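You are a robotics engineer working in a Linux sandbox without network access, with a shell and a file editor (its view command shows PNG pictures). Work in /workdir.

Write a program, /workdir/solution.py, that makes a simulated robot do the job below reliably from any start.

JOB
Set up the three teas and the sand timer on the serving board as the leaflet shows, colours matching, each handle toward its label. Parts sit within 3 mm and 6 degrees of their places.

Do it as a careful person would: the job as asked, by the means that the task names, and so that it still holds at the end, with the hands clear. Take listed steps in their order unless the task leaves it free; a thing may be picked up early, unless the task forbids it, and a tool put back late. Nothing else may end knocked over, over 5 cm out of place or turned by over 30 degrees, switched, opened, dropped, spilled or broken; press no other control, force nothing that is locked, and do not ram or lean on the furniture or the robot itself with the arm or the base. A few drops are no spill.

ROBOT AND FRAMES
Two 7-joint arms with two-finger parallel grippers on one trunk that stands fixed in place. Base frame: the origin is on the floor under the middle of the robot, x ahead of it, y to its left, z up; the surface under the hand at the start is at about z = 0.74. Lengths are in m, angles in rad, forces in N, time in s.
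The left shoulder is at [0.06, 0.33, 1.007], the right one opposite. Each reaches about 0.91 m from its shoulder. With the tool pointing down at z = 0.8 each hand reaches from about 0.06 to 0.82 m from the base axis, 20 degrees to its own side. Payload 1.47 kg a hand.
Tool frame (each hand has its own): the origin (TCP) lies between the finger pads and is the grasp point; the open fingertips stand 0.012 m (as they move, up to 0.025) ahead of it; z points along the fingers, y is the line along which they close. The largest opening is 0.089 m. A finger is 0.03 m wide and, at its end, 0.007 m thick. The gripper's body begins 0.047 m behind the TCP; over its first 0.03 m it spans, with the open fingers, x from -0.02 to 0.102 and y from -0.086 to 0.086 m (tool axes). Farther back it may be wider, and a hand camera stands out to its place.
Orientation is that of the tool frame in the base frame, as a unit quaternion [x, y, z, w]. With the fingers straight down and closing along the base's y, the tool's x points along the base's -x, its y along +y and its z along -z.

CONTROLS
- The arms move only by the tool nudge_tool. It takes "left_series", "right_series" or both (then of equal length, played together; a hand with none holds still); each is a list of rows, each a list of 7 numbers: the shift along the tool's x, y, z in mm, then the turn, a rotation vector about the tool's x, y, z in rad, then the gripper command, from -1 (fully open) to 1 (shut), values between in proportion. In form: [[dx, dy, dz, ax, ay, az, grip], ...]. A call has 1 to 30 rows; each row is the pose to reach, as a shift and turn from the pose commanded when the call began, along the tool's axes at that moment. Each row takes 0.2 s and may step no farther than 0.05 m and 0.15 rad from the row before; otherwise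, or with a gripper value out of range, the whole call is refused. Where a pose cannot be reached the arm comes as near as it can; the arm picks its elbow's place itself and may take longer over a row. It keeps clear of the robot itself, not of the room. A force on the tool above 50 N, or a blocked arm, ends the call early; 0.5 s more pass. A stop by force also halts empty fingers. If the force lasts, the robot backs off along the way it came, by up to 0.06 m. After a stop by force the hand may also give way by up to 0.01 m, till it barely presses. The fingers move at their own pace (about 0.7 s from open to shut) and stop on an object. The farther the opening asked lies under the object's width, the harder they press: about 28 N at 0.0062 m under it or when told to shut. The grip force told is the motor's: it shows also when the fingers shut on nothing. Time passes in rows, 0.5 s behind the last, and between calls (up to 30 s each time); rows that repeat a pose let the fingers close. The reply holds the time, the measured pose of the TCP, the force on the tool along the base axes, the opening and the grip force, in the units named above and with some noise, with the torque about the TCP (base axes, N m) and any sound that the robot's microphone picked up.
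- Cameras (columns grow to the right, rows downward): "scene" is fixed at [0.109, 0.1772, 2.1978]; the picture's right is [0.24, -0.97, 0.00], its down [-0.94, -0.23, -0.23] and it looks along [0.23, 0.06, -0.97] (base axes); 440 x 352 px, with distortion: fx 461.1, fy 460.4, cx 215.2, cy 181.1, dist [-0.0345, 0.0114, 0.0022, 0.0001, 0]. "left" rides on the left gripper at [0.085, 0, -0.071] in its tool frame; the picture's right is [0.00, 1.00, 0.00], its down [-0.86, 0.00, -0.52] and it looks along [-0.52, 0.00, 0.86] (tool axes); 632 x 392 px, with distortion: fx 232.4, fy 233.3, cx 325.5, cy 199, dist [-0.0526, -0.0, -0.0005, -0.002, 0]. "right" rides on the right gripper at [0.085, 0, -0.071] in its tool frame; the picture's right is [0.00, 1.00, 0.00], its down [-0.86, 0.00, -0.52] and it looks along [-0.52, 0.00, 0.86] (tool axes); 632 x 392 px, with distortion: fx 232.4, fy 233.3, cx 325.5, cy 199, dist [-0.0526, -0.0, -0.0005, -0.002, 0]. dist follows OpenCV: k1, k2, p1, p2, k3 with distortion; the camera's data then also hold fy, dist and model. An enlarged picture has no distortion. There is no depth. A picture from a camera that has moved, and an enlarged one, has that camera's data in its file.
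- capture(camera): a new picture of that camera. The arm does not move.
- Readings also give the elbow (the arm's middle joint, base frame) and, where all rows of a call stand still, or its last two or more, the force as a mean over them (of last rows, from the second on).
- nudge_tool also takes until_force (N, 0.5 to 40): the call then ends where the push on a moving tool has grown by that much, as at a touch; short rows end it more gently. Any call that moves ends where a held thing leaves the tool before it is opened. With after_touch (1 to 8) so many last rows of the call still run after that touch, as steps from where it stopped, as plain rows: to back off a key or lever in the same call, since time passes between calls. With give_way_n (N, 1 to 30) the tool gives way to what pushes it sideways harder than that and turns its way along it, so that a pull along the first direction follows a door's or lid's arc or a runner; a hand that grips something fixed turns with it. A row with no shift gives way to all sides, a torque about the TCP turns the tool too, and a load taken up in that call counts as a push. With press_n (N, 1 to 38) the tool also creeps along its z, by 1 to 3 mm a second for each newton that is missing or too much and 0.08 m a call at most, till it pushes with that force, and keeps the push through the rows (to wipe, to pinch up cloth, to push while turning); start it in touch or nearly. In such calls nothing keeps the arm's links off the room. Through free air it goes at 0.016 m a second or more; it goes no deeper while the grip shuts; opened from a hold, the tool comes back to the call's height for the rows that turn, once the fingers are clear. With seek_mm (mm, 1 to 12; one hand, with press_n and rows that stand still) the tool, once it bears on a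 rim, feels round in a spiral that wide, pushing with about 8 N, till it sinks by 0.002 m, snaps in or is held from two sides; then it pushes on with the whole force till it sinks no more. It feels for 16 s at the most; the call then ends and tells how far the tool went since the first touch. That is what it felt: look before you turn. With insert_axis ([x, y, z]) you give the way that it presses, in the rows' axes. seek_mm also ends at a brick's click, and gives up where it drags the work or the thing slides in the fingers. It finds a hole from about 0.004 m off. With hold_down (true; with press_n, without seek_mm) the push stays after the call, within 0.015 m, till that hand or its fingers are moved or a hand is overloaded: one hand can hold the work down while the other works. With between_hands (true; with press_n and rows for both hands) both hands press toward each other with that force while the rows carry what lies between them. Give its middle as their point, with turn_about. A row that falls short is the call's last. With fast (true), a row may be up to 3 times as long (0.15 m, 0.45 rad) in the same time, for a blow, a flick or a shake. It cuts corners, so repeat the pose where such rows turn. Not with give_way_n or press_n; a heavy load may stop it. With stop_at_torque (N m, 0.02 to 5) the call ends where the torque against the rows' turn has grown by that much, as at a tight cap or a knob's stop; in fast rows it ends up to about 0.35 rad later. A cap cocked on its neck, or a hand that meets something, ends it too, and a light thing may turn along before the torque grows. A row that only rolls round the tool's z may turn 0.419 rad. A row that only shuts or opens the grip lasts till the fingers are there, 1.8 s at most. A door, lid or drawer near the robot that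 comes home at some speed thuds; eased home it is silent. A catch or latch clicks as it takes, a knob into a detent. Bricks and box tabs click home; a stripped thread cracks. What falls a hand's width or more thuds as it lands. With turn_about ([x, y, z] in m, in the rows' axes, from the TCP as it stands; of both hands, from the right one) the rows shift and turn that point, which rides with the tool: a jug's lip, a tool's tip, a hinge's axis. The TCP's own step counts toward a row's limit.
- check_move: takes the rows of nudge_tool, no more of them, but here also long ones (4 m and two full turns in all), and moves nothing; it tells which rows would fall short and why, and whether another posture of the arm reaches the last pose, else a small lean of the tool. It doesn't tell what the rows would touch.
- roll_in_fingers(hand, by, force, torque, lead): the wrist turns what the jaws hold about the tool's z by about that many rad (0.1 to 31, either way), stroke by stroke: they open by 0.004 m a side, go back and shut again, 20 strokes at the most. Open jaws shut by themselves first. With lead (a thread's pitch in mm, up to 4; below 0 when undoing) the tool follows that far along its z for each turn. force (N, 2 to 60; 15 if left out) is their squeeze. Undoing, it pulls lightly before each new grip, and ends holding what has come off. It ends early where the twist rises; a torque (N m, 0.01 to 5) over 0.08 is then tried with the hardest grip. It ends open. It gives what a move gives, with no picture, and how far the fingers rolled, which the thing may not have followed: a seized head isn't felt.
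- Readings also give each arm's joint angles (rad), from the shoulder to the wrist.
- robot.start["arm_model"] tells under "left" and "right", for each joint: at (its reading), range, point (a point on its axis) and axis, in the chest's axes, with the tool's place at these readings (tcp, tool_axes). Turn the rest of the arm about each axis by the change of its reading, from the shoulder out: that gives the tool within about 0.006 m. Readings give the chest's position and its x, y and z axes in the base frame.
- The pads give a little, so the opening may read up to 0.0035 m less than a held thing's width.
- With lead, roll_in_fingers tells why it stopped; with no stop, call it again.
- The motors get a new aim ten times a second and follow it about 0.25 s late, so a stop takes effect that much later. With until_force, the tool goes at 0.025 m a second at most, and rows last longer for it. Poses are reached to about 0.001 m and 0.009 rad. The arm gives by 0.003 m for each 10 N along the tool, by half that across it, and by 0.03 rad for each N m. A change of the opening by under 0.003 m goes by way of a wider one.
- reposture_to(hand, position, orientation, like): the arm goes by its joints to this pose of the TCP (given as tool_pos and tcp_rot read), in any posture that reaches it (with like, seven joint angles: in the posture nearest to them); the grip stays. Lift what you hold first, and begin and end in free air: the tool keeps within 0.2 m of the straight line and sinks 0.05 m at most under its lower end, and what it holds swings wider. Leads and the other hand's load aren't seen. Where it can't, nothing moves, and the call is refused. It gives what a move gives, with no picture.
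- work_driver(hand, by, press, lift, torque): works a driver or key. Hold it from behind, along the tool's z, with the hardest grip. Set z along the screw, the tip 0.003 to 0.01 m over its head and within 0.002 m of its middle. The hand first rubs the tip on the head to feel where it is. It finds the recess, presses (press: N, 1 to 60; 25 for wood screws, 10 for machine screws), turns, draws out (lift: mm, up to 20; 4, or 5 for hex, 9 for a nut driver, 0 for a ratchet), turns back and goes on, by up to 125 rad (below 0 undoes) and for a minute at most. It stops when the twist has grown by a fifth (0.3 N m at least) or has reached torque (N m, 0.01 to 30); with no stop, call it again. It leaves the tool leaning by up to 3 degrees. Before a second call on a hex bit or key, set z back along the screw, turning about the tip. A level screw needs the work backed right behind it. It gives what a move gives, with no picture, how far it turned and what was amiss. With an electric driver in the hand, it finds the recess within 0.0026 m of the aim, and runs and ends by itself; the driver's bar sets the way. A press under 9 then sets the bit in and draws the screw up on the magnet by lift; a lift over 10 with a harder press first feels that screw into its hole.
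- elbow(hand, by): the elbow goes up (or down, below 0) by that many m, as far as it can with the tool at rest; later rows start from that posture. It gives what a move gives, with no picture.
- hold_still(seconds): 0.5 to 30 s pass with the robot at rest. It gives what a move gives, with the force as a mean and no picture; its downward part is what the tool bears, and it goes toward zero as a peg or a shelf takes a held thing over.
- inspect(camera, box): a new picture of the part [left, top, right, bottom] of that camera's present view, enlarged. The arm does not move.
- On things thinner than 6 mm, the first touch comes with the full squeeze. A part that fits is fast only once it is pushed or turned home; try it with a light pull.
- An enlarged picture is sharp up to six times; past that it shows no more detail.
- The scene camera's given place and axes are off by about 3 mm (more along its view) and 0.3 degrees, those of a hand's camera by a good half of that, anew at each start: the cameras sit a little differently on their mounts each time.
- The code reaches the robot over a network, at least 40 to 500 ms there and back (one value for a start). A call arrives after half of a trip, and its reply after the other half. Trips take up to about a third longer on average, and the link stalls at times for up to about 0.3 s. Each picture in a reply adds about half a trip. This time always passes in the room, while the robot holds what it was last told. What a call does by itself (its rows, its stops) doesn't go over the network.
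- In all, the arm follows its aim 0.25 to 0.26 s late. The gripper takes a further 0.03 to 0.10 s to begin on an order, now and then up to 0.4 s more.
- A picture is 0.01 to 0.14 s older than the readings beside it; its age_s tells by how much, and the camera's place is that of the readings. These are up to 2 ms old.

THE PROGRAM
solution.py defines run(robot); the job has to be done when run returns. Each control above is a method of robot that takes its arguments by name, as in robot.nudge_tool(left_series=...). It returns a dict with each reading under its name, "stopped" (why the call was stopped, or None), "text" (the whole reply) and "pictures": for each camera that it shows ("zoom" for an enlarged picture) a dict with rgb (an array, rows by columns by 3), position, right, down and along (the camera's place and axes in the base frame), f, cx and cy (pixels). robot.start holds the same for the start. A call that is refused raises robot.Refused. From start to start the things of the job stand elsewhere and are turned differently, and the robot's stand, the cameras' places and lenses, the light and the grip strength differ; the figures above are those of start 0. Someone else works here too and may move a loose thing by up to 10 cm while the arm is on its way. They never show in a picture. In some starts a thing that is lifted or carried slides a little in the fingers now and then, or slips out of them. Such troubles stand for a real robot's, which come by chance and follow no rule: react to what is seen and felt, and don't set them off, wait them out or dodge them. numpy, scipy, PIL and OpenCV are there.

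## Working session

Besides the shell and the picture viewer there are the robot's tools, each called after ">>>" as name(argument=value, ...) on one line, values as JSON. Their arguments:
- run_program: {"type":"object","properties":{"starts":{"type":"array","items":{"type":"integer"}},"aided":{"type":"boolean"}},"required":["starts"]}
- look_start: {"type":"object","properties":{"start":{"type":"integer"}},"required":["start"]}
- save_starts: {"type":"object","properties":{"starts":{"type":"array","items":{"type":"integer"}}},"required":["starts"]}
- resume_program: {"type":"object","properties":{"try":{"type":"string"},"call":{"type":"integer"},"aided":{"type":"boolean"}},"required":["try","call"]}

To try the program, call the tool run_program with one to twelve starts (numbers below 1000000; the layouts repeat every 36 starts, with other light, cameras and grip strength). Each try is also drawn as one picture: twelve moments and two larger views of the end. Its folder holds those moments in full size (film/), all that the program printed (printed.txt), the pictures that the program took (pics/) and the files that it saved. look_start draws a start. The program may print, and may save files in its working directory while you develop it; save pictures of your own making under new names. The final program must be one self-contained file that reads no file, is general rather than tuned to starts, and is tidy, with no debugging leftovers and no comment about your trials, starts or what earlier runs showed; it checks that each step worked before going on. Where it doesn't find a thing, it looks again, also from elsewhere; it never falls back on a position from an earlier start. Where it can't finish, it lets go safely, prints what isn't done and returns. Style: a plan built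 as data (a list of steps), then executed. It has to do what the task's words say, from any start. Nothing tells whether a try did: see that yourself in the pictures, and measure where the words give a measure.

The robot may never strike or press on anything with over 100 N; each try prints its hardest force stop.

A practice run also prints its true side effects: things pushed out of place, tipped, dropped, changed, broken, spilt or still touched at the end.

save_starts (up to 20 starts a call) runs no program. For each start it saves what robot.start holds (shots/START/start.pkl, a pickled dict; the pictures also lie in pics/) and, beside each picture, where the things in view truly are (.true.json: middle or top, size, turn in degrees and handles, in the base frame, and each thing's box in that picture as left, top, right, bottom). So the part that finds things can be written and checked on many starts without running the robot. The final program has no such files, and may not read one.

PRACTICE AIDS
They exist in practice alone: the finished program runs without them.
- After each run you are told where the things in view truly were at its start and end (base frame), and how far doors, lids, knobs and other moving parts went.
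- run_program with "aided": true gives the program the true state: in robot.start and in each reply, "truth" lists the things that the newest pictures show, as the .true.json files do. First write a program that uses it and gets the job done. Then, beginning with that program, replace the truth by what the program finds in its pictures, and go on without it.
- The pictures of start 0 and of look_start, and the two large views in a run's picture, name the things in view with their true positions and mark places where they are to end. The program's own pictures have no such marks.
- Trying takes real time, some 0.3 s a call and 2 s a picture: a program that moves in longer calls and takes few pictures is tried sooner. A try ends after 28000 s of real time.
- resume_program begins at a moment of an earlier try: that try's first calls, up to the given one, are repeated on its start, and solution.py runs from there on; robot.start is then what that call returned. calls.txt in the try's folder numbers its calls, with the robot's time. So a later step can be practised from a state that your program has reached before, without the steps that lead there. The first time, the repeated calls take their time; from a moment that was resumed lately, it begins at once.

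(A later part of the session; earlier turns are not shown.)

```bash
cd /workdir && ls && cat build.sh && wc -l src/*.py && cat src/40_planning.py
```

```text
build.sh
dev
lay.py
pics
plot.py
reach.py
runs
shots
solution.py
src
start0
v
cd /workdir
if [ -n "$1" ]; then cat src/*.py > solution.py; for h in "$@"; do cat dev/$h.py >> solution.py; done; else cat src/*.py | grep -v '#DBG' > solution.py; fi
python -c "import ast;ast.parse(open('solution.py').read())"
  328 src/10_geometry.py
  296 src/20_vision.py
  278 src/30_finding.py
  316 src/40_planning.py
  137 src/50_arm.py
  533 src/60_job.py
 1888 total


# ---------------------------------------------------------------- planning grasps and routes

SHOULDERS = {"left": np.array([0.06, 0.33, 1.007]), "right": np.array([0.06, -0.33, 1.007])}
UPPER_ARM, FOREARM, FOREARM_SKEW = 0.2977, 0.3512, 12.75 * DEG
WRIST_BACK, WRIST_ASIDE, WRIST_NEAREST, WRIST_REACH = 0.247, 0.076, 0.21, 0.634
PARKING, HANDS_APART, TRUNK_APART = {"left": (0.36, 0.58), "right": (0.36, -0.58)}, 0.26, 0.25
MOST_TWIST, MOST_TILT, LEAST_BEND = 150 * DEG, 62 * DEG, 22 * DEG
CRUISE_Z = TABLE_Z + 0.115
ROUTE_MARGIN, TABLE_MARGIN = 16 * MM, 5 * MM
LAST_RESORT = 10.0
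CLOSENESS_COSTS = {2 * MM: np.inf, 4 * MM: LAST_RESORT, 8 * MM: 1.0, ROUTE_MARGIN: 0.3}
TILTS = (*range(0, 56, 5), -5, -10, -15, -20)
RELAY_COST = 1.5
HEADINGS = AZIMUTHS[4::9]


@dataclass(frozen=True)
class Grip:
    """Where a part is held: its width there, the band of heights that the pads may cover, and the hand's tilts."""
    width: float
    low: float
    high: float
    tilt_cost: float
    tilts: tuple = TILTS

    @property
    def approach(self):
        return self.width + 16 * MM

    @property
    def release(self):
        return self.width + 10 * MM


def either_way(*tilts):
    return (*tilts, *np.negative(tilts))


GRIPS = {"holder": Grip(58 * MM, 30 * MM, 62 * MM, 2.0), "glass": Grip(57.5 * MM, 68 * MM, 98 * MM, 2.0),
         "strainer": Grip(52 * MM, 50 * MM, 59 * MM, 4.0), "lid": Grip(14 * MM, 14 * MM, 27 * MM, 4.0),
         "timer": Grip(32 * MM, 54 * MM, 76 * MM, 3.0)}
SLANTS = either_way(*range(35, 70, 5), *range(70, 111, 10))
LYING_GRIPS = {
    "glass": [replace(GRIPS["glass"], tilts=SLANTS), Grip(54 * MM, 26 * MM, 74 * MM, 2.0, either_way(80, 90, 100)),
              Grip(52 * MM, -4 * MM, 44 * MM, 2.5, either_way(80, 90, 100))],
    "strainer": [replace(GRIPS["strainer"], tilts=SLANTS), Grip(46 * MM, 0, 48 * MM, 4.5, either_way(80, 90, 100))],
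    "timer": [replace(GRIPS["timer"], tilts=SLANTS),
              Grip(32 * MM, -21 * MM, 27 * MM, 3.5, either_way(*range(80, 141, 10)))],
    "lid": [Grip(54 * MM, -15 * MM, 33 * MM, 1.0, either_way(*range(80, 161, 5)))]}


def attitude(azimuth, tilt):
    """The tool pointing down with its camera toward the azimuth, the fingers leaning that way by the tilt."""
    return frame(turn=EZ * azimuth) @ frame(turn=EX * np.pi) @ frame(turn=EY * tilt)


def azimuth_of(hand):
    return np.arctan2(hand[..., 0, 1], -hand[..., 1, 1])


def tilt_of(hand):
    return np.arctan2(hand[..., 2, 0], -hand[..., 2, 2])


def closes_level(hands):
    return np.abs(hands[..., 2, 1]) < 6 * DEG


@functools.cache
def grasp_in_part(grip, tilt):
    """The tool's pose in a part's frame that puts the part's axis through the middle of the pads' cover."""
    turned, tip = attitude(0, tilt), fingertip(grip.width)
    pad = apply(turned, grid((-15 * MM, 0, tip - 36 * MM), (15 * MM, 0, tip), 0.5 * MM))
    rise = max(grip.low - pad[:, 2].min(), (grip.low + grip.high) / 2 - pad[:, 2].mean())
    return shifted(turned, (-pad[pad[:, 2] + rise < grip.high, 0].mean(), 0, rise))


@functools.cache
def hand_skin(*openings):
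    """Points all over the hand, at these openings, and over the wrist behind it."""
    boxes = np.unique(np.vstack([hand_boxes(opening) for opening in openings]), axis=0)
    faces = [points[np.isclose(points[:, None], box).any(axis=(1, 2))]
             for box in boxes for points in [grid(*box, 9 * MM if box[0, 2] > -0.06 else 14 * MM)]]
    return np.vstack(faces + [circle(0.052, -back, 16)[:, :3] for back in np.arange(0.16, 0.31, 0.025)])


def flange_of(hands):
    return hands[..., :3, 3] - WRIST_BACK * hands[..., :3, 2]


def wrist_of(hands, side):
    flange = flange_of(hands)
    inward = np.cross(np.cross(hands[..., :3, 2], SHOULDERS[side] - flange), hands[..., :3, 2])
    return flange + WRIST_ASIDE * unit(inward)


def stretch_of(hands, side):
    return norm(wrist_of(hands, side) - SHOULDERS[side])


def bend_of(hands, side):
    """The angle by which the tool points below the forearm, with the elbow up; near zero the wrist would flip."""
    span = wrist_of(hands, side) - SHOULDERS[side]
    stretch = norm(span)
    at_wrist = np.arccos(np.clip((FOREARM ** 2 + stretch ** 2 - UPPER_ARM ** 2) / (2 * FOREARM * stretch), -1, 1))
    pitch = (np.arcsin(span[..., 2] / stretch) - at_wrist - FOREARM_SKEW)[..., None]
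    outward, tool = unit(span * (1, 1, 0)), hands[..., :3, 2]
    along = ((outward * np.cos(pitch) + EZ * np.sin(pitch)) * tool).sum(axis=-1)
    above = ((EZ * np.cos(pitch) - outward * np.sin(pitch)) * tool).sum(axis=-1)
    return np.where(above < 0.05, np.arccos(along), 0)


def strain_of(hands, side):
    """What tool poses cost for lying near, or a little beyond, the limits that the arm is kept within."""
    stretch, (twist, tilt) = stretch_of(hands, side), np.abs(polar(hands, side)[3:])
    flange = flange_of(hands)
    apart = norm(flange[..., :2] - np.multiply(PARKING[side], (1, -1)))
    excess = np.max([(stretch - WRIST_REACH) / (8 * MM), (WRIST_NEAREST - stretch) / (15 * MM),
                     (HANDS_APART - apart) / (20 * MM), (TRUNK_APART - flange[..., 0]) / (30 * MM),
                     (twist - MOST_TWIST) / (12 * DEG), (tilt - MOST_TILT) / (12 * DEG),
                     (LEAST_BEND - bend_of(hands, side)) / (7 * DEG)], axis=0)
    ease = 0.03 * twist ** 2 + 15 * (stretch - 0.61).clip(0)
    return np.where(excess < 1, ease + LAST_RESORT * (excess > 0.1), np.inf)


def polar(hands, side):
    """The tool's distance and bearing from the shoulder, its height, its twist from that bearing and its tilt."""
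    x, y, _ = np.moveaxis(hands[..., :3, 3] - SHOULDERS[side], -1, 0)
    bearing = np.arctan2(y, x)
    return np.array([np.hypot(x, y), bearing, hands[..., 2, 3], wrap(azimuth_of(hands) - bearing), tilt_of(hands)])


def from_polar(side, distance, bearing, height, twist, tilt):
    """The tool's pose for such figures, drawn in toward the shoulder where it would be out of reach."""
    outward = np.array([np.cos(bearing), np.sin(bearing), 0])
    hand = shifted(attitude(bearing + twist, tilt), SHOULDERS[side] * (1, 1, 0) + distance * outward + height * EZ)
    for _ in range(3):
        hand = shifted(hand, -outward * max(stretch_of(hand, side) - WRIST_REACH, 0))
    return hand


def body_points(hands, side, skin):
    """The skin carried by each tool pose, and the underside of the forearm."""
    wrists = wrist_of(hands, side)
    back = unit(SHOULDERS[side] - wrists)
    axes = np.stack([back, unit(np.cross(EZ, back)), np.broadcast_to(EZ, back.shape)], axis=1)
    along, across = grid((-0.05, -0.05), (0.3, 0.05), 0.02).T
    forearm = np.c_[along, across, -np.sqrt(0.055 ** 2 - across ** 2)] @ axes + wrists[:, None]
    carried = skin @ hands[:, :3, :3].swapaxes(1, 2) + hands[:, None, :3, 3]
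    return np.concatenate([carried, forearm], axis=1, dtype=np.float32)


class Terrain:
    """The height of the things over each cell of the table."""
    CELL = 2 * MM
    CORNER, SHAPE = (0.1, -0.75), (530, 880)

    def __init__(self, things):
        self.heights, self.widened = np.zeros(self.SHAPE, np.float32), {}
        for thing in things:
            points = thing.points()
            np.maximum.at(self.heights, self.cells(points), points[:, 2].astype(np.float32))

    def cells(self, points):
        return tuple(((points[..., i] - self.CORNER[i]) / self.CELL).astype(int).clip(0, self.SHAPE[i] - 1)
                     for i in (0, 1))

    def intrusion(self, points, margin):
        """How far each set of points has to rise to keep that margin from all things, and clear of the table."""
        if margin not in self.widened:
            disc = cv2.getStructuringElement(cv2.MORPH_ELLIPSE, (2 * round(margin / self.CELL) + 1,) * 2)
            self.widened[margin] = np.maximum(cv2.dilate(self.heights, disc) + margin, TABLE_Z + TABLE_MARGIN)
        return (self.widened[margin][self.cells(points)] - points[..., 2]).max(axis=-1)

    def room(self, points):
        """The distance from points on the table to the nearest thing."""
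        free = (self.heights == 0).astype(np.uint8)
        return cv2.distanceTransform(free, cv2.DIST_L2, 5)[self.cells(points)] * self.CELL


def hover_rise(hands, side, skin, terrain):
    """How far tool poses have to rise before they may move sideways."""
    points = body_points(hands, side, skin)
    return np.maximum(terrain.intrusion(points, ROUTE_MARGIN), CRUISE_Z - points[..., 2].min(axis=1)).clip(0)


def stance_costs(hands, side, part, grip, things):
    """What it costs to hold a part, where it stands or is to stand, from each of the tool poses."""
    terrain = Terrain([thing for thing in things if not shares_axis(thing, part)])
    costs = np.where(closes_level(hands), strain_of(hands, side), np.inf)
    usable = np.flatnonzero(np.isfinite(costs))
    if len(usable):
        points = body_points(hands[usable], side, hand_skin(grip.width, grip.approach))
        intrusions = {margin: terrain.intrusion(points, margin) for margin in CLOSENESS_COSTS}
        lowest = part.points(40)
        rise = max(Terrain(things).intrusion(lowest, ROUTE_MARGIN) + 10 * MM, CRUISE_Z - lowest[:, 2].min())
        raised = hands[usable].copy()
        raised[:, 2, 3] += np.maximum(intrusions[ROUTE_MARGIN], rise)
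        costs[usable] = np.maximum(costs[usable], strain_of(raised, side))
        for margin, cost in CLOSENESS_COSTS.items():
            costs[usable[intrusions[margin] > 0]] += cost
    return costs


def shares_axis(thing, part):
    return thing.kind in GRIPS and norm((thing.foot - part.foot)[:2]) < 15 * MM


def grasp_table(side, part, grip, things):
    """The grasps of a part by tilt and azimuth, as tool poses in its frame, and their costs.

    On a lying part the pads are set higher, as far as needed to keep them off what it lies on or against.
    """
    turns, tilts = np.array([upright((0, 0, 0), azimuth) for azimuth in AZIMUTHS]), np.multiply(grip.tilts, DEG)
    hands = (part.pose @ np.array([turns @ grasp_in_part(grip, tilt) for tilt in tilts])).reshape(-1, 4, 4)
    lifts, level = np.zeros(len(hands)), closes_level(hands)
    if part.lies:
        points = body_points(hands[level], side, hand_skin(grip.width))
        lifts[level] = (Terrain(things).intrusion(points, 4 * MM) + MM).clip(0, 17 * MM)
    hands[:, 2, 3] += lifts
    costs = (stance_costs(hands, side, part, grip, things) + (lifts / MM - 13).clip(0)).reshape(len(tilts), -1)
    if part.kind == "holder":
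        beside_handle = np.abs(np.cos(AZIMUTHS))
        costs += np.where(beside_handle < 0.65, 0.6 * beside_handle ** 2, np.inf)
    return (inverse(part.pose) @ hands).reshape(*costs.shape, 4, 4), costs + grip.tilt_cost / 2 * tilts[:, None] ** 2


@dataclass
class Transfer:
    """One arm takes a part with a grasp (a tool pose in the part's frame) and sets it down at a goal."""
    cost: float
    side: str = None
    part: Thing = None
    grip: Grip = None
    grasp: np.ndarray = None
    goal: Thing = None


def cheapest(transfers):
    return min(transfers, key=lambda transfer: transfer.cost)


def plan_transfer(part, goal, things):
    """The cheapest way for either arm to bring a part to the goal; a holder keeps to the goal's yaw."""
    others, transfers = [thing for thing in things if thing is not part], []
    for side, grip in itertools.product(SHOULDERS, LYING_GRIPS[part.kind] if part.lies else [GRIPS[part.kind]]):
        grasps, costs = grasp_table(side, part, grip, others)
        if np.isfinite(costs).any():
            setting = grasp_table(side, goal, grip, others)[1]
            costs += setting if part.kind == "holder" else setting.min(axis=1, keepdims=True)
        best = np.unravel_index(np.argmin(costs), costs.shape)
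        transfers.append(Transfer(costs[best], side, part, grip, grasps[best], goal))
    return cheapest(transfers)


def free_spots(things, table, near, count=4):
    """Roomy places, close to all the given points and well inside the convex outline of what is known to be table."""
    spots = np.array([(*spot, TABLE_Z) for spot in grid(*TABLE_AREA, 0.015)
                      if cv2.pointPolygonTest(table, tuple(spot), True) > 0.06])
    room = Terrain(things).room(spots)
    far = np.max([norm((spots - point)[:, :2]) for point in near], axis=0)
    worth = np.where(room > 0.045, np.minimum(room, 0.085) - (far - 0.62).clip(0) - 0.02 * far, -np.inf)
    chosen = []
    while len(chosen) < count and np.isfinite(worth.max()):
        chosen.append(spots[np.argmax(worth)])
        worth[norm(spots - chosen[-1]) < 0.05] = -np.inf
    return chosen


def stops(part, spots, things):
    """The part put down at the spots, clear of the things: first so that it stands, then, if it lies, on its side.

    A part that rests upside down is let go a little over the table; a lid is turned only so far that it tips upright.
    """
    spots = np.reshape(spots, (-1, 3)) + EZ * 14 * MM * (lean_of(part.pose) > 120 * DEG)
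    poses = [upright(spot, yaw) for spot in spots for yaw in np.arange(8 if part.kind == "holder" else 1) * 45 * DEG]
    if part.lies:
        leans = (50 * DEG, None) if part.kind == "lid" else (None,)
        poses += [lying(part.kind, spot, heading, lean) for lean in leans for spot in spots for heading in HEADINGS]
    terrain = Terrain(things)
    return [stop for stop in map(part.at, poses) if terrain.intrusion(stop.points(7) + EZ * 6 * MM, 10 * MM) <= 0]


def plan_relay(part, goal, things, table):
    """The cheapest way to bring a part to a free spot from which it can go on to the goal.

    A lying part that can't be stood up from where it lies is laid down at a spot where it can.
    """
    others, best = [thing for thing in things if thing is not part], Transfer(np.inf)
    ends = [min(SHOULDERS.values(), key=lambda shoulder: norm(shoulder - end.foot)) for end in (part, goal)]
    for stop in stops(part, free_spots(others, table, ends + [SHOULDERS["left"]]), others):
        extra = RELAY_COST * (4 if stop.lies else 1)
        if extra < best.cost and (first := plan_transfer(part, stop, things)).cost + extra < best.cost:
            rest = stop.at(resting(stop, TABLE_Z))
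            onward = stops(rest, (*rest.middle[:2], TABLE_Z), []) if rest.lies else [goal]
            first.cost += extra + min(plan_transfer(rest, end, others).cost for end in onward if not end.lies)
            best = cheapest([best, first])
    return best


def plan_route(side, start, goal, skin, terrain):
    """Tool poses that lead from one hovering pose to another, rising over what lies between; None if none do."""
    ends = np.array([polar(start, side), polar(goal, side)])
    shares = np.linspace(0, 1, 41)
    for lift in np.arange(0, 0.3, 0.015):
        raised = ends + (0, 0, lift, 0, 0)
        corners = np.vstack([ends[0], raised, ends[1]])
        figures = np.transpose([np.interp(shares, (0, 0.1, 0.9, 1), column) for column in corners.T])
        route = np.array([from_polar(side, *row) for row in figures])
        across = route[4:-4]
        if bend_of(across, side).min() > 0.6 * LEAST_BEND and \
                terrain.intrusion(body_points(across, side, skin), ROUTE_MARGIN - 2 * MM).max() <= 0:
            return [*route[1:-1], goal]
    return None
```

```bash
cd /workdir && cat src/50_arm.py src/60_job.py; cat dev/t50.py dev/inj3.py
```

```text
# ---------------------------------------------------------------- the arms

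TOUCH = 3


class Setback(Exception):
    """Something did not go as planned; the step may be tried again."""


def shake(pose, other):
    """The distance and the angle between two poses."""
    between = inverse(pose) @ other
    return norm(between[:3, 3]), norm(turn_of(between))


def blend(pose, other, share):
    between = inverse(pose) @ other
    return pose @ frame(share * between[:3, 3], share * turn_of(between))


def eased(path, pace):
    """Poses, one for each row, that run along the path at up to that pace, starting and ending gently."""
    lengths = [max(distance / pace, angle / 0.13, 1e-6) for distance, angle in map(shake, path, path[1:])]
    marks = np.r_[0, np.cumsum(lengths)]
    time = np.linspace(0, 1, int(1.5 * marks[-1]) + 3)[1:]
    places = np.interp(marks[-1] * time ** 2 * (3 - 2 * time), marks, np.arange(len(path)))
    pieces = np.minimum(places.astype(int), len(path) - 2)
    return [blend(path[piece], path[piece + 1], place - piece) for piece, place in zip(pieces, places)]


class Arm:
    """One arm with its gripper and camera. aim is the pose last commanded, pose the one measured."""

    def __init__(self, robot, side):
        self.robot, self.side = robot, side
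        self.read(robot.start)
        self.aim, self.closure, self.camera = self.pose, -1.0, Camera()
        self.lens = View(robot.start["pictures"][side], Camera(), self.opening)
        self.part = self.grip = self.hold = self.dropped = None

    def read(self, reply):
        turn = Rotation.from_quat(reply[f"{self.side}_tcp_rot"]).as_rotvec()
        self.pose, self.opening = frame(reply[f"{self.side}_tool_pos"], turn), reply[f"{self.side}_width"]
        self.joints = reply[f"{self.side}_joint angles"]
        self.reply = reply  #DBG

    @property
    def load(self):
        """The held part, where it is now."""
        return self.part.at(self.pose @ self.hold)

    @property
    def skin(self):
        """Points all over the hand and what it holds, in the tool frame."""
        hand = hand_skin(round(self.opening, 2))
        return np.vstack([hand, apply(self.hold, self.part.shape.skin[::30])]) if self.part else hand

    def command(self, control, **arguments):
        """Calls one of the robot's controls; reads from the reply where the arm is and whether it kept its load."""
        try:
            reply = getattr(self.robot, control)(**arguments)
        except self.robot.Refused as refusal:
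            raise Setback(f"the {self.side} arm refuses: {refusal}") from refusal
        self.read(reply)
        if self.part and self.opening < self.grip.width - 8 * MM:
            self.aim, self.dropped, self.part = self.pose, self.load, None
            raise Setback(f"the {self.dropped} slipped out of the fingers")
        return reply

    def series(self, poses):
        steps = [inverse(self.aim) @ pose for pose in poses]
        return {f"{self.side}_series": [[*map(float, np.r_[step[:3, 3] / MM, turn_of(step)]), self.closure]
                                        for step in steps]}

    def can_follow(self, path):
        reply = self.robot.check_move(**self.series(path))
        if f"{self.side} hand would fall short" in reply: debug('SHORT', reply['text'][:400])  #DBG
        return f"{self.side} hand would fall short" not in reply

    def follow(self, path, pace=0.04, **stop):
        """Moves through the poses; tells whether it got to the end without being stopped."""
        poses = eased([self.aim, *path], pace)
        for chunk in np.array_split(poses, -(-len(poses) // 30)):
            reply = self.command("nudge_tool", **self.series(chunk), **stop)
            distance, angle = shake(self.pose, chunk[-1])
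            if reply["stopped"] or distance > 8 * MM or angle > 3 * DEG:
                if not stop or 'as asked' not in str(reply['stopped']): debug('STOP', reply['stopped'], distance, angle, reply[f'{self.side}_joint angles'], reply['text'][:300])  #DBG
                self.aim = self.pose
                return False
            self.aim = blend(chunk[-1], self.pose, 0.2)
        return True

    def move(self, *path, pace=0.04, **stop):
        if not self.follow(path, pace, **stop):
            raise Setback(f"the {self.side} arm was stopped on its way")

    def set_opening(self, opening):
        self.closure = float(np.clip(1 - 2 * opening / MAX_OPENING, -1, 1))
        self.command("nudge_tool", **self.series([self.aim] * 3))

    def reposture(self, goal):
        """Goes to a pose in the plain posture: the elbow up, in the upright plane through the wrist."""
        _, bearing, _, twist, _ = polar(goal, self.side)
        sign = np.sign(SHOULDERS[self.side][1])
        _, lean, swing, elbow, _, wrist, _ = self.joints
        like = [-sign * bearing, lean * np.cos(swing), 0, elbow, 0, abs(wrist), sign * twist]
        self.command("reposture_to", hand=self.side, position=goal[:3, 3].tolist(), like=[*map(float, like)],
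                     orientation=Rotation.from_rotvec(turn_of(goal)).as_quat().tolist())
        self.aim = blend(goal, self.pose, 0.5)

    def cruise(self, route):
        """Follows a route through free air, in legs between which the elbow's drift is taken back."""
        change = np.abs(polar(route[-1], self.side) - polar(self.aim, self.side))
        for leg in np.array_split(route, int((change / (0.25, 0.8, 1, 0.8, 0.6)).max()) + 1):
            if not self.can_follow(leg[::-3][::-1]):
                raise Setback(f"the {self.side} arm can't follow its route")
            self.move(*leg)
            if abs(self.joints[2]) > 18 * DEG:
                self.reposture(self.aim)

    def look(self, points=None):
        """A picture: the whole view, or the part of it that holds the points, enlarged."""
        if points is None:
            picture = self.robot.capture(camera=self.side)["pictures"][self.side]
        else:
            pixels = self.lens.project(apply(self.lens.hand @ inverse(self.pose), points)).clip(0, self.lens.size)
            low, high = pixels.min(axis=0), pixels.max(axis=0)
            size = np.clip(((high - low + 16) / self.lens.size).max(), 1 / 5, 1) * self.lens.size
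            corner = np.clip((low + high - size) / 2, 0, self.lens.size - size)
            box = np.r_[corner, corner + size].astype(int).tolist()
            picture = self.robot.inspect(camera=self.side, box=box)["pictures"]["zoom"]
        view = View(picture, self.camera, self.opening)
        self.camera.compare(view.given, self.pose)
        self.pose = view.hand
        return view


# ---------------------------------------------------------------- the job

@dataclass(frozen=True)
class Fit:
    """How a kind of part sits on the kind below it: the heights, over that one's foot, of its own foot
    when it is home and when it is about to enter, and how far off the middle it may be aimed."""
    below: str
    home: float
    mouth: float
    play: float = 0.0


FITS = {"holder": Fit("board", BOARD_FLOOR, 19 * MM), "timer": Fit("board", BOARD_FLOOR, 20.5 * MM),
        "glass": Fit("holder", 16 * MM, 64 * MM, 1.1 * MM), "strainer": Fit("glass", 53 * MM, 98 * MM, 1.1 * MM),
        "lid": Fit("strainer", 52 * MM, 59 * MM, 0.5 * MM)}
RINGS = np.vstack([TEA_RINGS, TIMER_RING])
PARTS = [("holder", None)] * 3 + [("glass", None)] * 3 + [("timer", None)] + \
    list(itertools.product(("strainer", "lid"), COLOURS))
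LOOKOUT_Z = 1.24
LOOKOUTS = {"left": [(0.46, 0.3), (0.76, 0.3), (0.73, 0.58), (0.46, 0.6)],
            "right": [(0.46, -0.3), (0.76, -0.3), (0.72, -0.02), (0.46, 0.0)]}
OTHER_ANGLES = [(0.0, 0.0), (0.07, 0.12), (-0.07, -0.1)]
NUDGES = np.array([(0, 0), (0, 0), (0.9, 0), (-0.9, 0), (0, 0.9), (0, -0.9), (1.8, 0), (-1.8, 0)]) * MM
MOST_OFFSET, MOST_GAP, MOST_TURN = 2.4 * MM, 2.5 * MM, 3 * DEG
ATTEMPTS = 8


@dataclass(frozen=True)
class Step:
    """One part goes to its seat on one ring of the board."""
    kind: str
    ring: int
    colour: str | None = None

    def __str__(self):
        return f"{self.colour or ''} {self.kind} on ring {self.ring + 1}".strip()


def lookout(side, x, y):
    """The tool's pose from which its camera looks down on the table from high over that point, or near it."""
    hand = attitude(0, 15 * DEG)
    return from_polar(side, *polar(shifted(hand, np.array([x, y, LOOKOUT_Z]) - apply(hand, CAMERA_AT)), side))


def around(point, radius, high=0.0):
    return np.vstack([circle(radius, z, 12)[:, :3] for z in (0, high)]) + point


class Table:
    """What is known of the things on the table, and the arms that look at them and move them."""

    def __init__(self, robot):
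        self.arms = {side: Arm(robot, side) for side in SHOULDERS}
        self.things, self.seated = [], {}
        self.board = self.outline = self.labels = self.working = self.first_shift = self.first_views = None

    def others(self, *things):
        return [thing for thing in self.things if thing not in things]

    def parts(self):
        return [thing for thing in self.things if thing.kind in GRIPS]

    def loose(self):
        return [part for part in self.parts() if part not in self.seated.values()]

    def missing(self):
        """The kind and colour of each part that is neither known to be on the table nor in a hand."""
        known = self.things + [arm.part for arm in self.arms.values() if arm.part]
        return list((Counter(PARTS) - Counter((thing.kind, thing.colour) for thing in known)).elements())

    def lacks(self, step):
        return (step.kind, step.colour) in self.missing()

    def support(self, step):
        below = FITS[step.kind].below
        return self.board if below == "board" else self.seated[below, step.ring]

    def place(self, step):
        """The step's part as it should sit when the job is done."""
        height, below = 0.0, step.kind
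        while below != "board":
            height, below = height + FITS[below].home, FITS[below].below
        return Thing(step.kind, self.board.pose @ frame((*RINGS[step.ring], height)), step.colour)

    def goal(self, step):
        """The step's part as near to its place as the part below it allows."""
        place, support, fitting = self.place(step), self.support(step), FITS[step.kind]
        astray = (apply(support.pose, EZ * fitting.mouth) - place.foot) * (1, 1, 0) * (support is not self.board)
        return place.at(shifted(place.pose, unit(astray) * max(norm(astray) - fitting.play, 0)))

    # Moving about

    def use(self, side):
        """The arm on that side, with the other one out of its way."""
        if self.working not in (None, side):
            self.park()
        self.working = side
        return self.arms[side]

    def park(self):
        self.travel(self.arms[self.working], lookout(self.working, *PARKING[self.working]))

    def hover(self, arm, hand):
        """The pose straight above a tool pose from which the arm may move sideways."""
        return shifted(hand, EZ * hover_rise(hand[None], arm.side, arm.skin, Terrain(self.things))[0])

    def near_hover(self, arm, hand):
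        """A hovering pose within reach, above a tool pose or drawn in from it."""
        for _ in range(3):
            hand = from_polar(arm.side, *polar(self.hover(arm, hand), arm.side))
        return hand

    def rise(self, arm):
        arm.move(self.hover(arm, arm.aim), pace=0.02)

    def travel(self, arm, goal):
        """Moves over the things to a hovering pose."""
        route = plan_route(arm.side, arm.aim, goal, arm.skin, Terrain(self.things))
        if not route:
            raise Setback(f"the {arm.side} arm finds no way")
        arm.cruise(route)

    def straighten(self, arm):
        """Takes an arm high up and then, in its plain posture, to its parking place."""
        distance, bearing, height, twist, tilt = polar(arm.aim, arm.side)
        arm.follow([from_polar(arm.side, distance, bearing, z, twist, tilt) for z in np.linspace(height, 1.15, 6)])
        arm.reposture(lookout(arm.side, *PARKING[arm.side]))

    # Looking

    def survey(self, shift):
        """Looks over the whole table, finds the things and corrects the cameras' mounts on them."""
        for arm in self.arms.values():
            self.straighten(arm)
        self.first_shift, self.first_views = shift, self.overview(shift)
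        views, chart = self.first_views, Chart(self.first_views, TABLE_AREA)
        furniture = [find_board(chart), find_leaflet(chart)]
        if not all(furniture):
            raise Setback("the board and the leaflet are not both to be seen")
        self.board, self.things = furniture[0], furniture + find_parts(chart, PARTS, furniture)
        debug('found', len(self.things))  #DBG
        self.seek_everywhere(OTHER_ANGLES[1:])
        landmarks = [thing for thing in self.things if thing.kind in ("strainer", "lid", "glass")]
        close = self.circle_round("right", landmarks) + self.circle_round("left", landmarks)
        calibrate([arm.camera for arm in self.arms.values()], views + close, landmarks, self.things)
        for thing in self.others(*landmarks):
            thing.pose = fit(best_views(views, thing), thing, on_plane(5 * MM), self.others(thing))[0].pose
        for arm in self.arms.values(): debug('mount', arm.camera.mount[:3, 3] / MM, turn_of(arm.camera.mount) / DEG)  #DBG
        self.labels = label_colours(best_views(views, self.board), self.board)
        points = np.vstack([thing.points(50) for thing in self.things])
        self.outline = cv2.convexHull(points[:, :2].astype(np.float32))
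        for view in views:
            view.wipe(self.parts())

    def overview(self, shift):
        """Pictures of the whole table, from the lookouts of both arms shifted by that much."""
        views = []
        for side, lookouts in LOOKOUTS.items():
            arm = self.use(side)
            for x, y in np.add(lookouts, shift):
                self.travel(arm, lookout(side, x, y))
                views.append(arm.look(around((x + 0.14, y, TABLE_Z), 0.31)))
        return views

    def circle_round(self, side, parts):
        """Close pictures from all sides of a part in easy reach, at best of a strainer, whose rim is sharpest."""
        def drawback(part):
            return 5 * (polar(part.pose, side)[0] - 0.52) ** 2 + (0 if part.kind == "strainer" else 0.1)

        arm, views = self.use(side), []
        for part in sorted(parts, key=drawback)[:3]:
            bearing, sightings = polar(part.pose, side)[1], 0
            for twist, aside in ((-120, 0), (0, 0.11), (0, -0.11), (120, 0)):
                hand = self.near_hover(arm, shifted(attitude(bearing + twist * DEG, 0), part.top) @ frame(EY * aside))
                if strain_of(hand, side) < LAST_RESORT:
                    self.travel(arm, hand)
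                    views.append(arm.look(around(part.foot, part.shape.radius + 0.01, part.shape.height)))
                    sightings += sighting(views[-1], part, self.things) is not None
< truncated lines 318-431 >
...m.pose) @ part.pose
        arm.hold[1, 3] = 0
        self.things.remove(part)
        self.rise(arm)
        self.check_load(arm)
        return arm

    def check_load(self, arm, also=np.zeros((0, 3))):
        """Measures how the part hangs in the fingers, from a picture that also shows some other points."""
        view = arm.look(np.vstack([also, arm.load.points(20)]))
        load, score = fit_load(view, arm.load)
        debug('   in hand w', arm.opening, apply(inverse(frame(arm.load.foot, EZ * azimuth_of(arm.pose))), load.foot) / MM, 'pitch %.1f' % (turn_of(load.pose @ inverse(arm.load.pose)) @ arm.pose[:3, 1] / DEG), '%.2f' % score)  #DBG
        if score > 0.3:
            arm.hold = inverse(arm.pose) @ with_handle([view], load).pose
        note_truth('in hand', arm.load)  #DBG
        return view

    def stance(self, arm, *goals):
        """The goal at which the held part is best set down, and its turn about its axis; a holder isn't turned."""
        turns = np.array([upright((0, 0, 0), yaw) for yaw in ([0] if arm.part.kind == "holder" else AZIMUTHS)])
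        costs = np.array([stance_costs(goal.pose @ turns @ inverse(arm.hold), arm.side, goal, arm.grip, self.things)
                          + RELAY_COST * goal.lies for goal in goals])
        if not np.isfinite(costs).any():
            raise Setback(f"the {arm.side} arm can't reach the place of the {arm.part}")
        goal, turn = np.unravel_index(np.argmin(costs), costs.shape)
        return goals[goal], turns[turn]

    def lower(self, arm, pose, entry):
        """Lowers the held part from that height onto a pose, by touch; tells how far above it the part stopped.

        A part that comes down off the middle is eased up and set down again.
        """
        hand = pose @ inverse(arm.hold)
        free = arm.follow([shifted(hand, EZ * entry)], pace=5 * MM, until_force=TOUCH)
        debug('   entry err', (arm.load.foot - pose[:3, 3]) / MM)  #DBG
        for most_offset in np.array([0.8, 0.8, 0.9, 1.1, 1.3, 1.5]) * MM:
            if free and arm.follow([shifted(hand, EZ * 3 * MM)], pace=(1.5 * MM + entry / 20), until_force=TOUCH):
                arm.follow([shifted(hand, -EZ * 4 * MM)], pace=1.5 * MM, until_force=TOUCH)
            gap = arm.load.foot - pose[:3, 3]
            debug('   touch', gap / MM, arm.reply['stopped'] and 'stop')  #DBG
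            if gap[2] > MOST_GAP or norm(gap[:2]) < most_offset:
                break
        return gap[2]

    def let_go(self, arm, height):
        """Opens the fingers round the part, which rests at that height, and rises off it."""
        part, grip = arm.part, arm.grip
        part.pose, part.askew = resting(arm.load, height), False
        arm.set_opening(grip.release)
        arm.part = None
        self.things.append(part)
        arm.move(shifted(arm.aim, EZ * (grip.high - grip.low + 15 * MM)), pace=8 * MM)
        return part

    def put_aside(self, arm, *goals):
        """Sets the held part down on a free spot of the table, at one of the goals."""
        goal, turn = self.stance(arm, *goals)
        pose = goal.pose @ turn
        self.travel(arm, self.hover(arm, pose @ inverse(arm.hold)))
        self.review(arm, goal.foot)
        self.check_load(arm)
        if self.lower(arm, pose, 12 * MM) > 7 * MM:
            raise Setback(f"something is under the {goal}")
        self.let_go(arm, TABLE_Z)
        self.rise(arm)

    def find_seat(self, arm, step, turn):
        """Brings the held part over its seat, after a look at the seat from the side."""
        support = self.support(step)
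        hand = self.goal(step).pose @ turn @ inverse(arm.hold)
        aside = hand[:3, 1] * 0.07 * np.sign(hand[:3, 1] @ (arm.pose - hand)[:3, 3])
        for _ in range(2):
            self.travel(arm, self.near_hover(arm, shifted(hand, aside)))
            view = arm.look(around(self.goal(step).foot, 0.11))
            if self.remeasure(arm, view, self.board) and self.remeasure(arm, view, support):
                return self.travel(arm, self.hover(arm, self.goal(step).pose @ turn @ inverse(arm.hold)))
            aside = -aside
        self.review_board(arm)
        raise Setback(f"the {support} is not where it was")

    def seat(self, arm, step):
        """Sets the held part on its seat and looks whether it sits right."""
        support, entry = self.support(step), FITS[step.kind].mouth - FITS[step.kind].home
        _, turn = self.stance(arm, self.goal(step))
        self.find_seat(arm, step, turn)
        for nudge in NUDGES:
            goal = self.goal(step)
            arm.move(shifted(goal.pose @ turn @ inverse(arm.hold), EZ * (entry + 18 * MM)), pace=0.015,
                     until_force=2 * TOUCH)
            view = self.check_load(arm, around(goal.foot + EZ * entry, 0.04))
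            seen = self.share_seen(arm, view, support) > (0.1 if support is self.board else 0.3)
            if seen and not self.remeasure(arm, view, support):
                raise Setback(f"the {support} is not where it was")
            pose = shifted(self.goal(step).pose @ turn, attitude(azimuth_of(arm.pose), 0)[:3, :2] @ nudge)
            if self.lower(arm, pose, entry + 1.5 * MM) < MOST_GAP:
                break
        else:
            raise Setback(f"the {arm.part} does not go in")
        part = self.let_go(arm, pose[2, 3])
        if not self.sits_right(arm, step, part):
            raise Setback(f"the {part} does not sit right")
        self.seated[step.kind, step.ring] = part

    def sits_right(self, arm, step, part):
        """Whether the rising hand sees the part at the step's place, a holder with its handle toward the label."""
        place, region = self.place(step), around(part.foot, part.shape.radius + 0.03, part.shape.height)
        view, turn = arm.look(region), 0.0
        seen = self.remeasure(arm, view, part)
        self.rise(arm)
        if part.kind == "holder":
            part.pose = with_handle([view, arm.look(region)], part, least=0).pose
            turn = abs(wrap(yaw_of(part.pose) - yaw_of(place.pose)))
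        debug('   seated', seen, 'vs ring', (part.foot - place.foot) / MM, 'turn %.1f' % (turn / DEG))  #DBG
        note_truth('seated', part)  #DBG
        return seen and norm(part.foot - place.foot) < MOST_OFFSET and turn < MOST_TURN

    # Steps

    def choose(self, step):
        """The transfer that serves the step best; equal parts are shared out among the rings that still need one."""
        if self.lacks(step):
            self.seek_fallen(step)
        if self.lacks(step):
            self.seek_everywhere(OTHER_ANGLES[1:])
        if self.lacks(step):
            raise Setback(f"a {step.kind} is not to be seen")
        parts = [part for part in self.loose() if (part.kind, part.colour) == (step.kind, step.colour)]
        in_the_way = [part for part in parts if part.askew or shares_axis(part, self.place(step))]
        parts = in_the_way or [part for part in parts if not part.lies] or parts
        steps = [step] + [Step(step.kind, ring) for ring in range(3)
                          if ring != step.ring and (step.kind, ring) not in self.seated][:len(parts) - 1]
        transfers = [[plan_transfer(part, self.place(each), self.things) for part in parts] for each in steps]
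        costs = np.minimum([[transfer.cost for transfer in row] for row in transfers], 2 * RELAY_COST)
        return transfers[0][linear_sum_assignment(costs)[1][0]]

    def relay(self, transfer):
        """Puts the part on a free spot if it lies, or if it gets to its goal more easily from there.

        Returns the transfer that remains.
        """
        part, goal = transfer.part, transfer.goal
        if part.lies or transfer.cost > RELAY_COST + 0.3:
            first = plan_relay(part, goal, self.things, self.outline)
            if first.cost < transfer.cost + LAST_RESORT * part.lies:
                debug('relay', part, first.side, 'cost %.1f' % first.cost, 'tilt %.0f' % (tilt_of(first.grasp) / DEG), first.part.foot, first.goal.foot, 'lean %.0f' % (lean_of(first.goal.pose) / DEG), 'grip %.0f' % (first.grip.low / MM))  #DBG
                self.put_aside(self.take(first), first.goal)
                return plan_transfer(part, goal, self.things)
        return transfer

    def perform(self, step):
        """Brings the step's part to its seat."""
        transfer = self.relay(self.choose(step))
        if transfer.part.lies:
            transfer = self.relay(transfer)
        if not np.isfinite(transfer.cost):
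            raise Setback(f"the {transfer.part} is out of reach")
        debug(step, transfer.side, 'cost %.1f' % transfer.cost, 'tilt %.0f' % (tilt_of(transfer.grasp) / DEG), transfer.part.foot)  #DBG
        self.seat(self.take(transfer), step)

    def free_hand(self, arm, attempt):
        """Leaves the arm empty-handed and above everything, with what it held on a free spot."""
        arm.set_opening(0 if arm.part else arm.opening + 10 * MM)
        self.rise(arm)
        if arm.dropped:
            point, arm.dropped = arm.dropped.foot, None
            self.seek(arm, point)
        elif arm.part:
            spots = free_spots(self.things, self.outline, [SHOULDERS[arm.side]])
            self.put_aside(arm, *stops(arm.part, spots[attempt:attempt + 1], self.things))

    def recover(self):
        """Frees the working arm and gives it its plain posture again; tells whether that went well."""
        arm = self.arms[self.working]
        for attempt in range(4):
            try:
                self.free_hand(arm, attempt)
                self.straighten(arm)
                return True
            except Setback as setback:
                print(setback)
        return False

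    def withdraw(self):
        """Takes the working hand clear; what it still holds is first lowered straight down until it rests."""
        arm = self.arms[self.working]
        with contextlib.suppress(Setback):
            if arm.part:
                arm.follow([shifted(arm.aim, EZ * (TABLE_Z - 4 * MM - arm.load.foot[2]))], 4 * MM, until_force=TOUCH)
                self.let_go(arm, arm.load.foot[2])
            self.rise(arm)
            self.park()


def with_handle(views, part, least=0.3):
    """A holder turned a little, to where the pictures show its handle that clearly; any other part as it is."""
    if part.kind == "holder":
        turned, score = fit_handle(views, part, span=20 * DEG)
        debug('      handle %.1f %.2f' % (wrap(yaw_of(turned.pose) - yaw_of(part.pose)) / DEG, score))  #DBG
        if score > least:
            return turned
    return part


def make_plan(table):
    """The leaflet's steps: holders, glasses, strainers, lids, then the timer."""
    teas = [Step(kind, ring, colour if kind in COLOURED_RIM else None)
            for kind in ("holder", "glass", "strainer", "lid") for ring, colour in enumerate(table.labels)]
    return teas + [Step("timer", 3)]


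def execute(table, plan):
    """Works through the plan, trying a step again after a setback; returns the steps that are not done."""
    setbacks = Counter()
    while (left := [step for step in plan if (step.kind, step.ring) not in table.seated]) \
            and setbacks[left[0]] < ATTEMPTS:
        try:
            table.perform(left[0])
            if len(left) == 1:
                table.review_board(table.use("left"))
        except Setback as setback:
            print(f"{left[0]}: {setback}")
            setbacks[left[0]] += 1
            if not table.recover():
                break
    return left


def run(robot):
    table = Table(robot)
    for shift in OTHER_ANGLES:
        try:
            table.survey(shift)
            break
        except Setback as setback:
            print(f"survey: {setback}")
    else:
        return print("not done: all steps")
    for step in execute(table, make_plan(table)):
        print(f"not done: {step}")
    table.withdraw()
from common import *
R=Run('015_start33'); TT=R.things(69); p=[t for t in TT if t.kind=='strainer' and t.colour=='green'][0]; o=[t for t in TT if t is not p]
for dx in (-3,-1,0,1,2,3,5):
    row=[]
    for dy in (-2,0,2):
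        q=p.at(upright((.922+dx*MM,.491+dy*MM,.74))); c=grasp_table('left',q,GRIPS['strainer'],o)[1]; row.append((np.isfinite(c).sum(),round(c.min(),1)))
    print(dx,row)
q=p.at(upright((.922,.491,.74)))
print('tilt x azimuth: stretch(mm)/bend')
for t in range(44,64,2):
    s=''
    for az in range(-20,15,4):
        h=q.pose@upright((0,0,0),az*DEG)@grasp_in_part(GRIPS['strainer'],t*DEG); s+=' %4.0f/%2.0f'%(stretch_of(h,'left')/MM,bend_of(h,'left')/DEG)
    print(t,s)


DONE = set()
_perform, _round, _exec = Table.perform, right_way_round, execute
def _forget(table, arm, part):
    table.things.remove(part); arm.dropped = part; debug('INJECT', 'laid', part)
    raise Setback(f'the {part} slipped out of the fingers (laid)')
def perform(self, step):
    global right_way_round
    rng = np.random.default_rng(int(self.board.foot[0] * 1e5))
    rings = {'glass': rng.integers(1, 3), 'lid': rng.integers(3), 'timer': 3}
    if step.kind in DONE or rings.get(step.kind) != step.ring: return _perform(self, step)
    part = self.choose(step).part; others = self.others(part)
    if part.lies or part.askew: return _perform(self, step)
    spots = free_spots(others, self.outline, [SHOULDERS['left'], part.foot])
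    if step.kind == 'glass':
        poses = [lying('glass', apply(self.board.pose, [x, s * .101, .004]), yaw_of(self.board.pose) + h) for x in rng.permutation([-.14, -.1, -.06, -.02, .02, .06]) for s in (1, -1) for h in (0, np.pi)]
        ter = Terrain([t for t in others if t.kind != 'board'])
        goals = [g for g in map(part.at, poses) if ter.intrusion(g.points(7) + EZ * 6 * MM, 6 * MM) <= 0]
    elif step.kind == 'lid':
        goals = [part.at(lying('lid', s + EZ * z, h, 105 * DEG)) for z in (.03, .045, .06) for s in spots[:2] for h in rng.permutation(AZIMUTHS[::4])]
    else:
        goals = [part.at(lying('timer', s + EZ * .012, h)) for s in spots for h in HEADINGS]
    tr = next((t for t in (plan_transfer(part, g, self.things) for g in goals) if t.cost < 9), None)
    if tr is None: DONE.add(step.kind); debug('INJECT impossible', part); return _perform(self, step)
    arm = self.take(tr); DONE.add(step.kind); self.put_aside(arm, tr.goal)
    if step.kind == 'timer':
        part.pose = part.pose @ frame(EZ * part.shape.height, EX * np.pi); right_way_round = lambda views, timer: timer
        try:
            for _ in range(2):
                if part.lies: self.relay(plan_transfer(part, self.place(step), self.things))
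        finally: right_way_round = _round
    _forget(self, self.arms[self.working], part)
def execute(table, plan):
    failed = []
    while left := _exec(table, plan):
        failed.append(left[0]); print('GIVE UP', left[0]); plan = [s for s in left if s.ring != left[0].ring]
        if any(a.part for a in table.arms.values()): break
    return failed
Table.perform = perform
```

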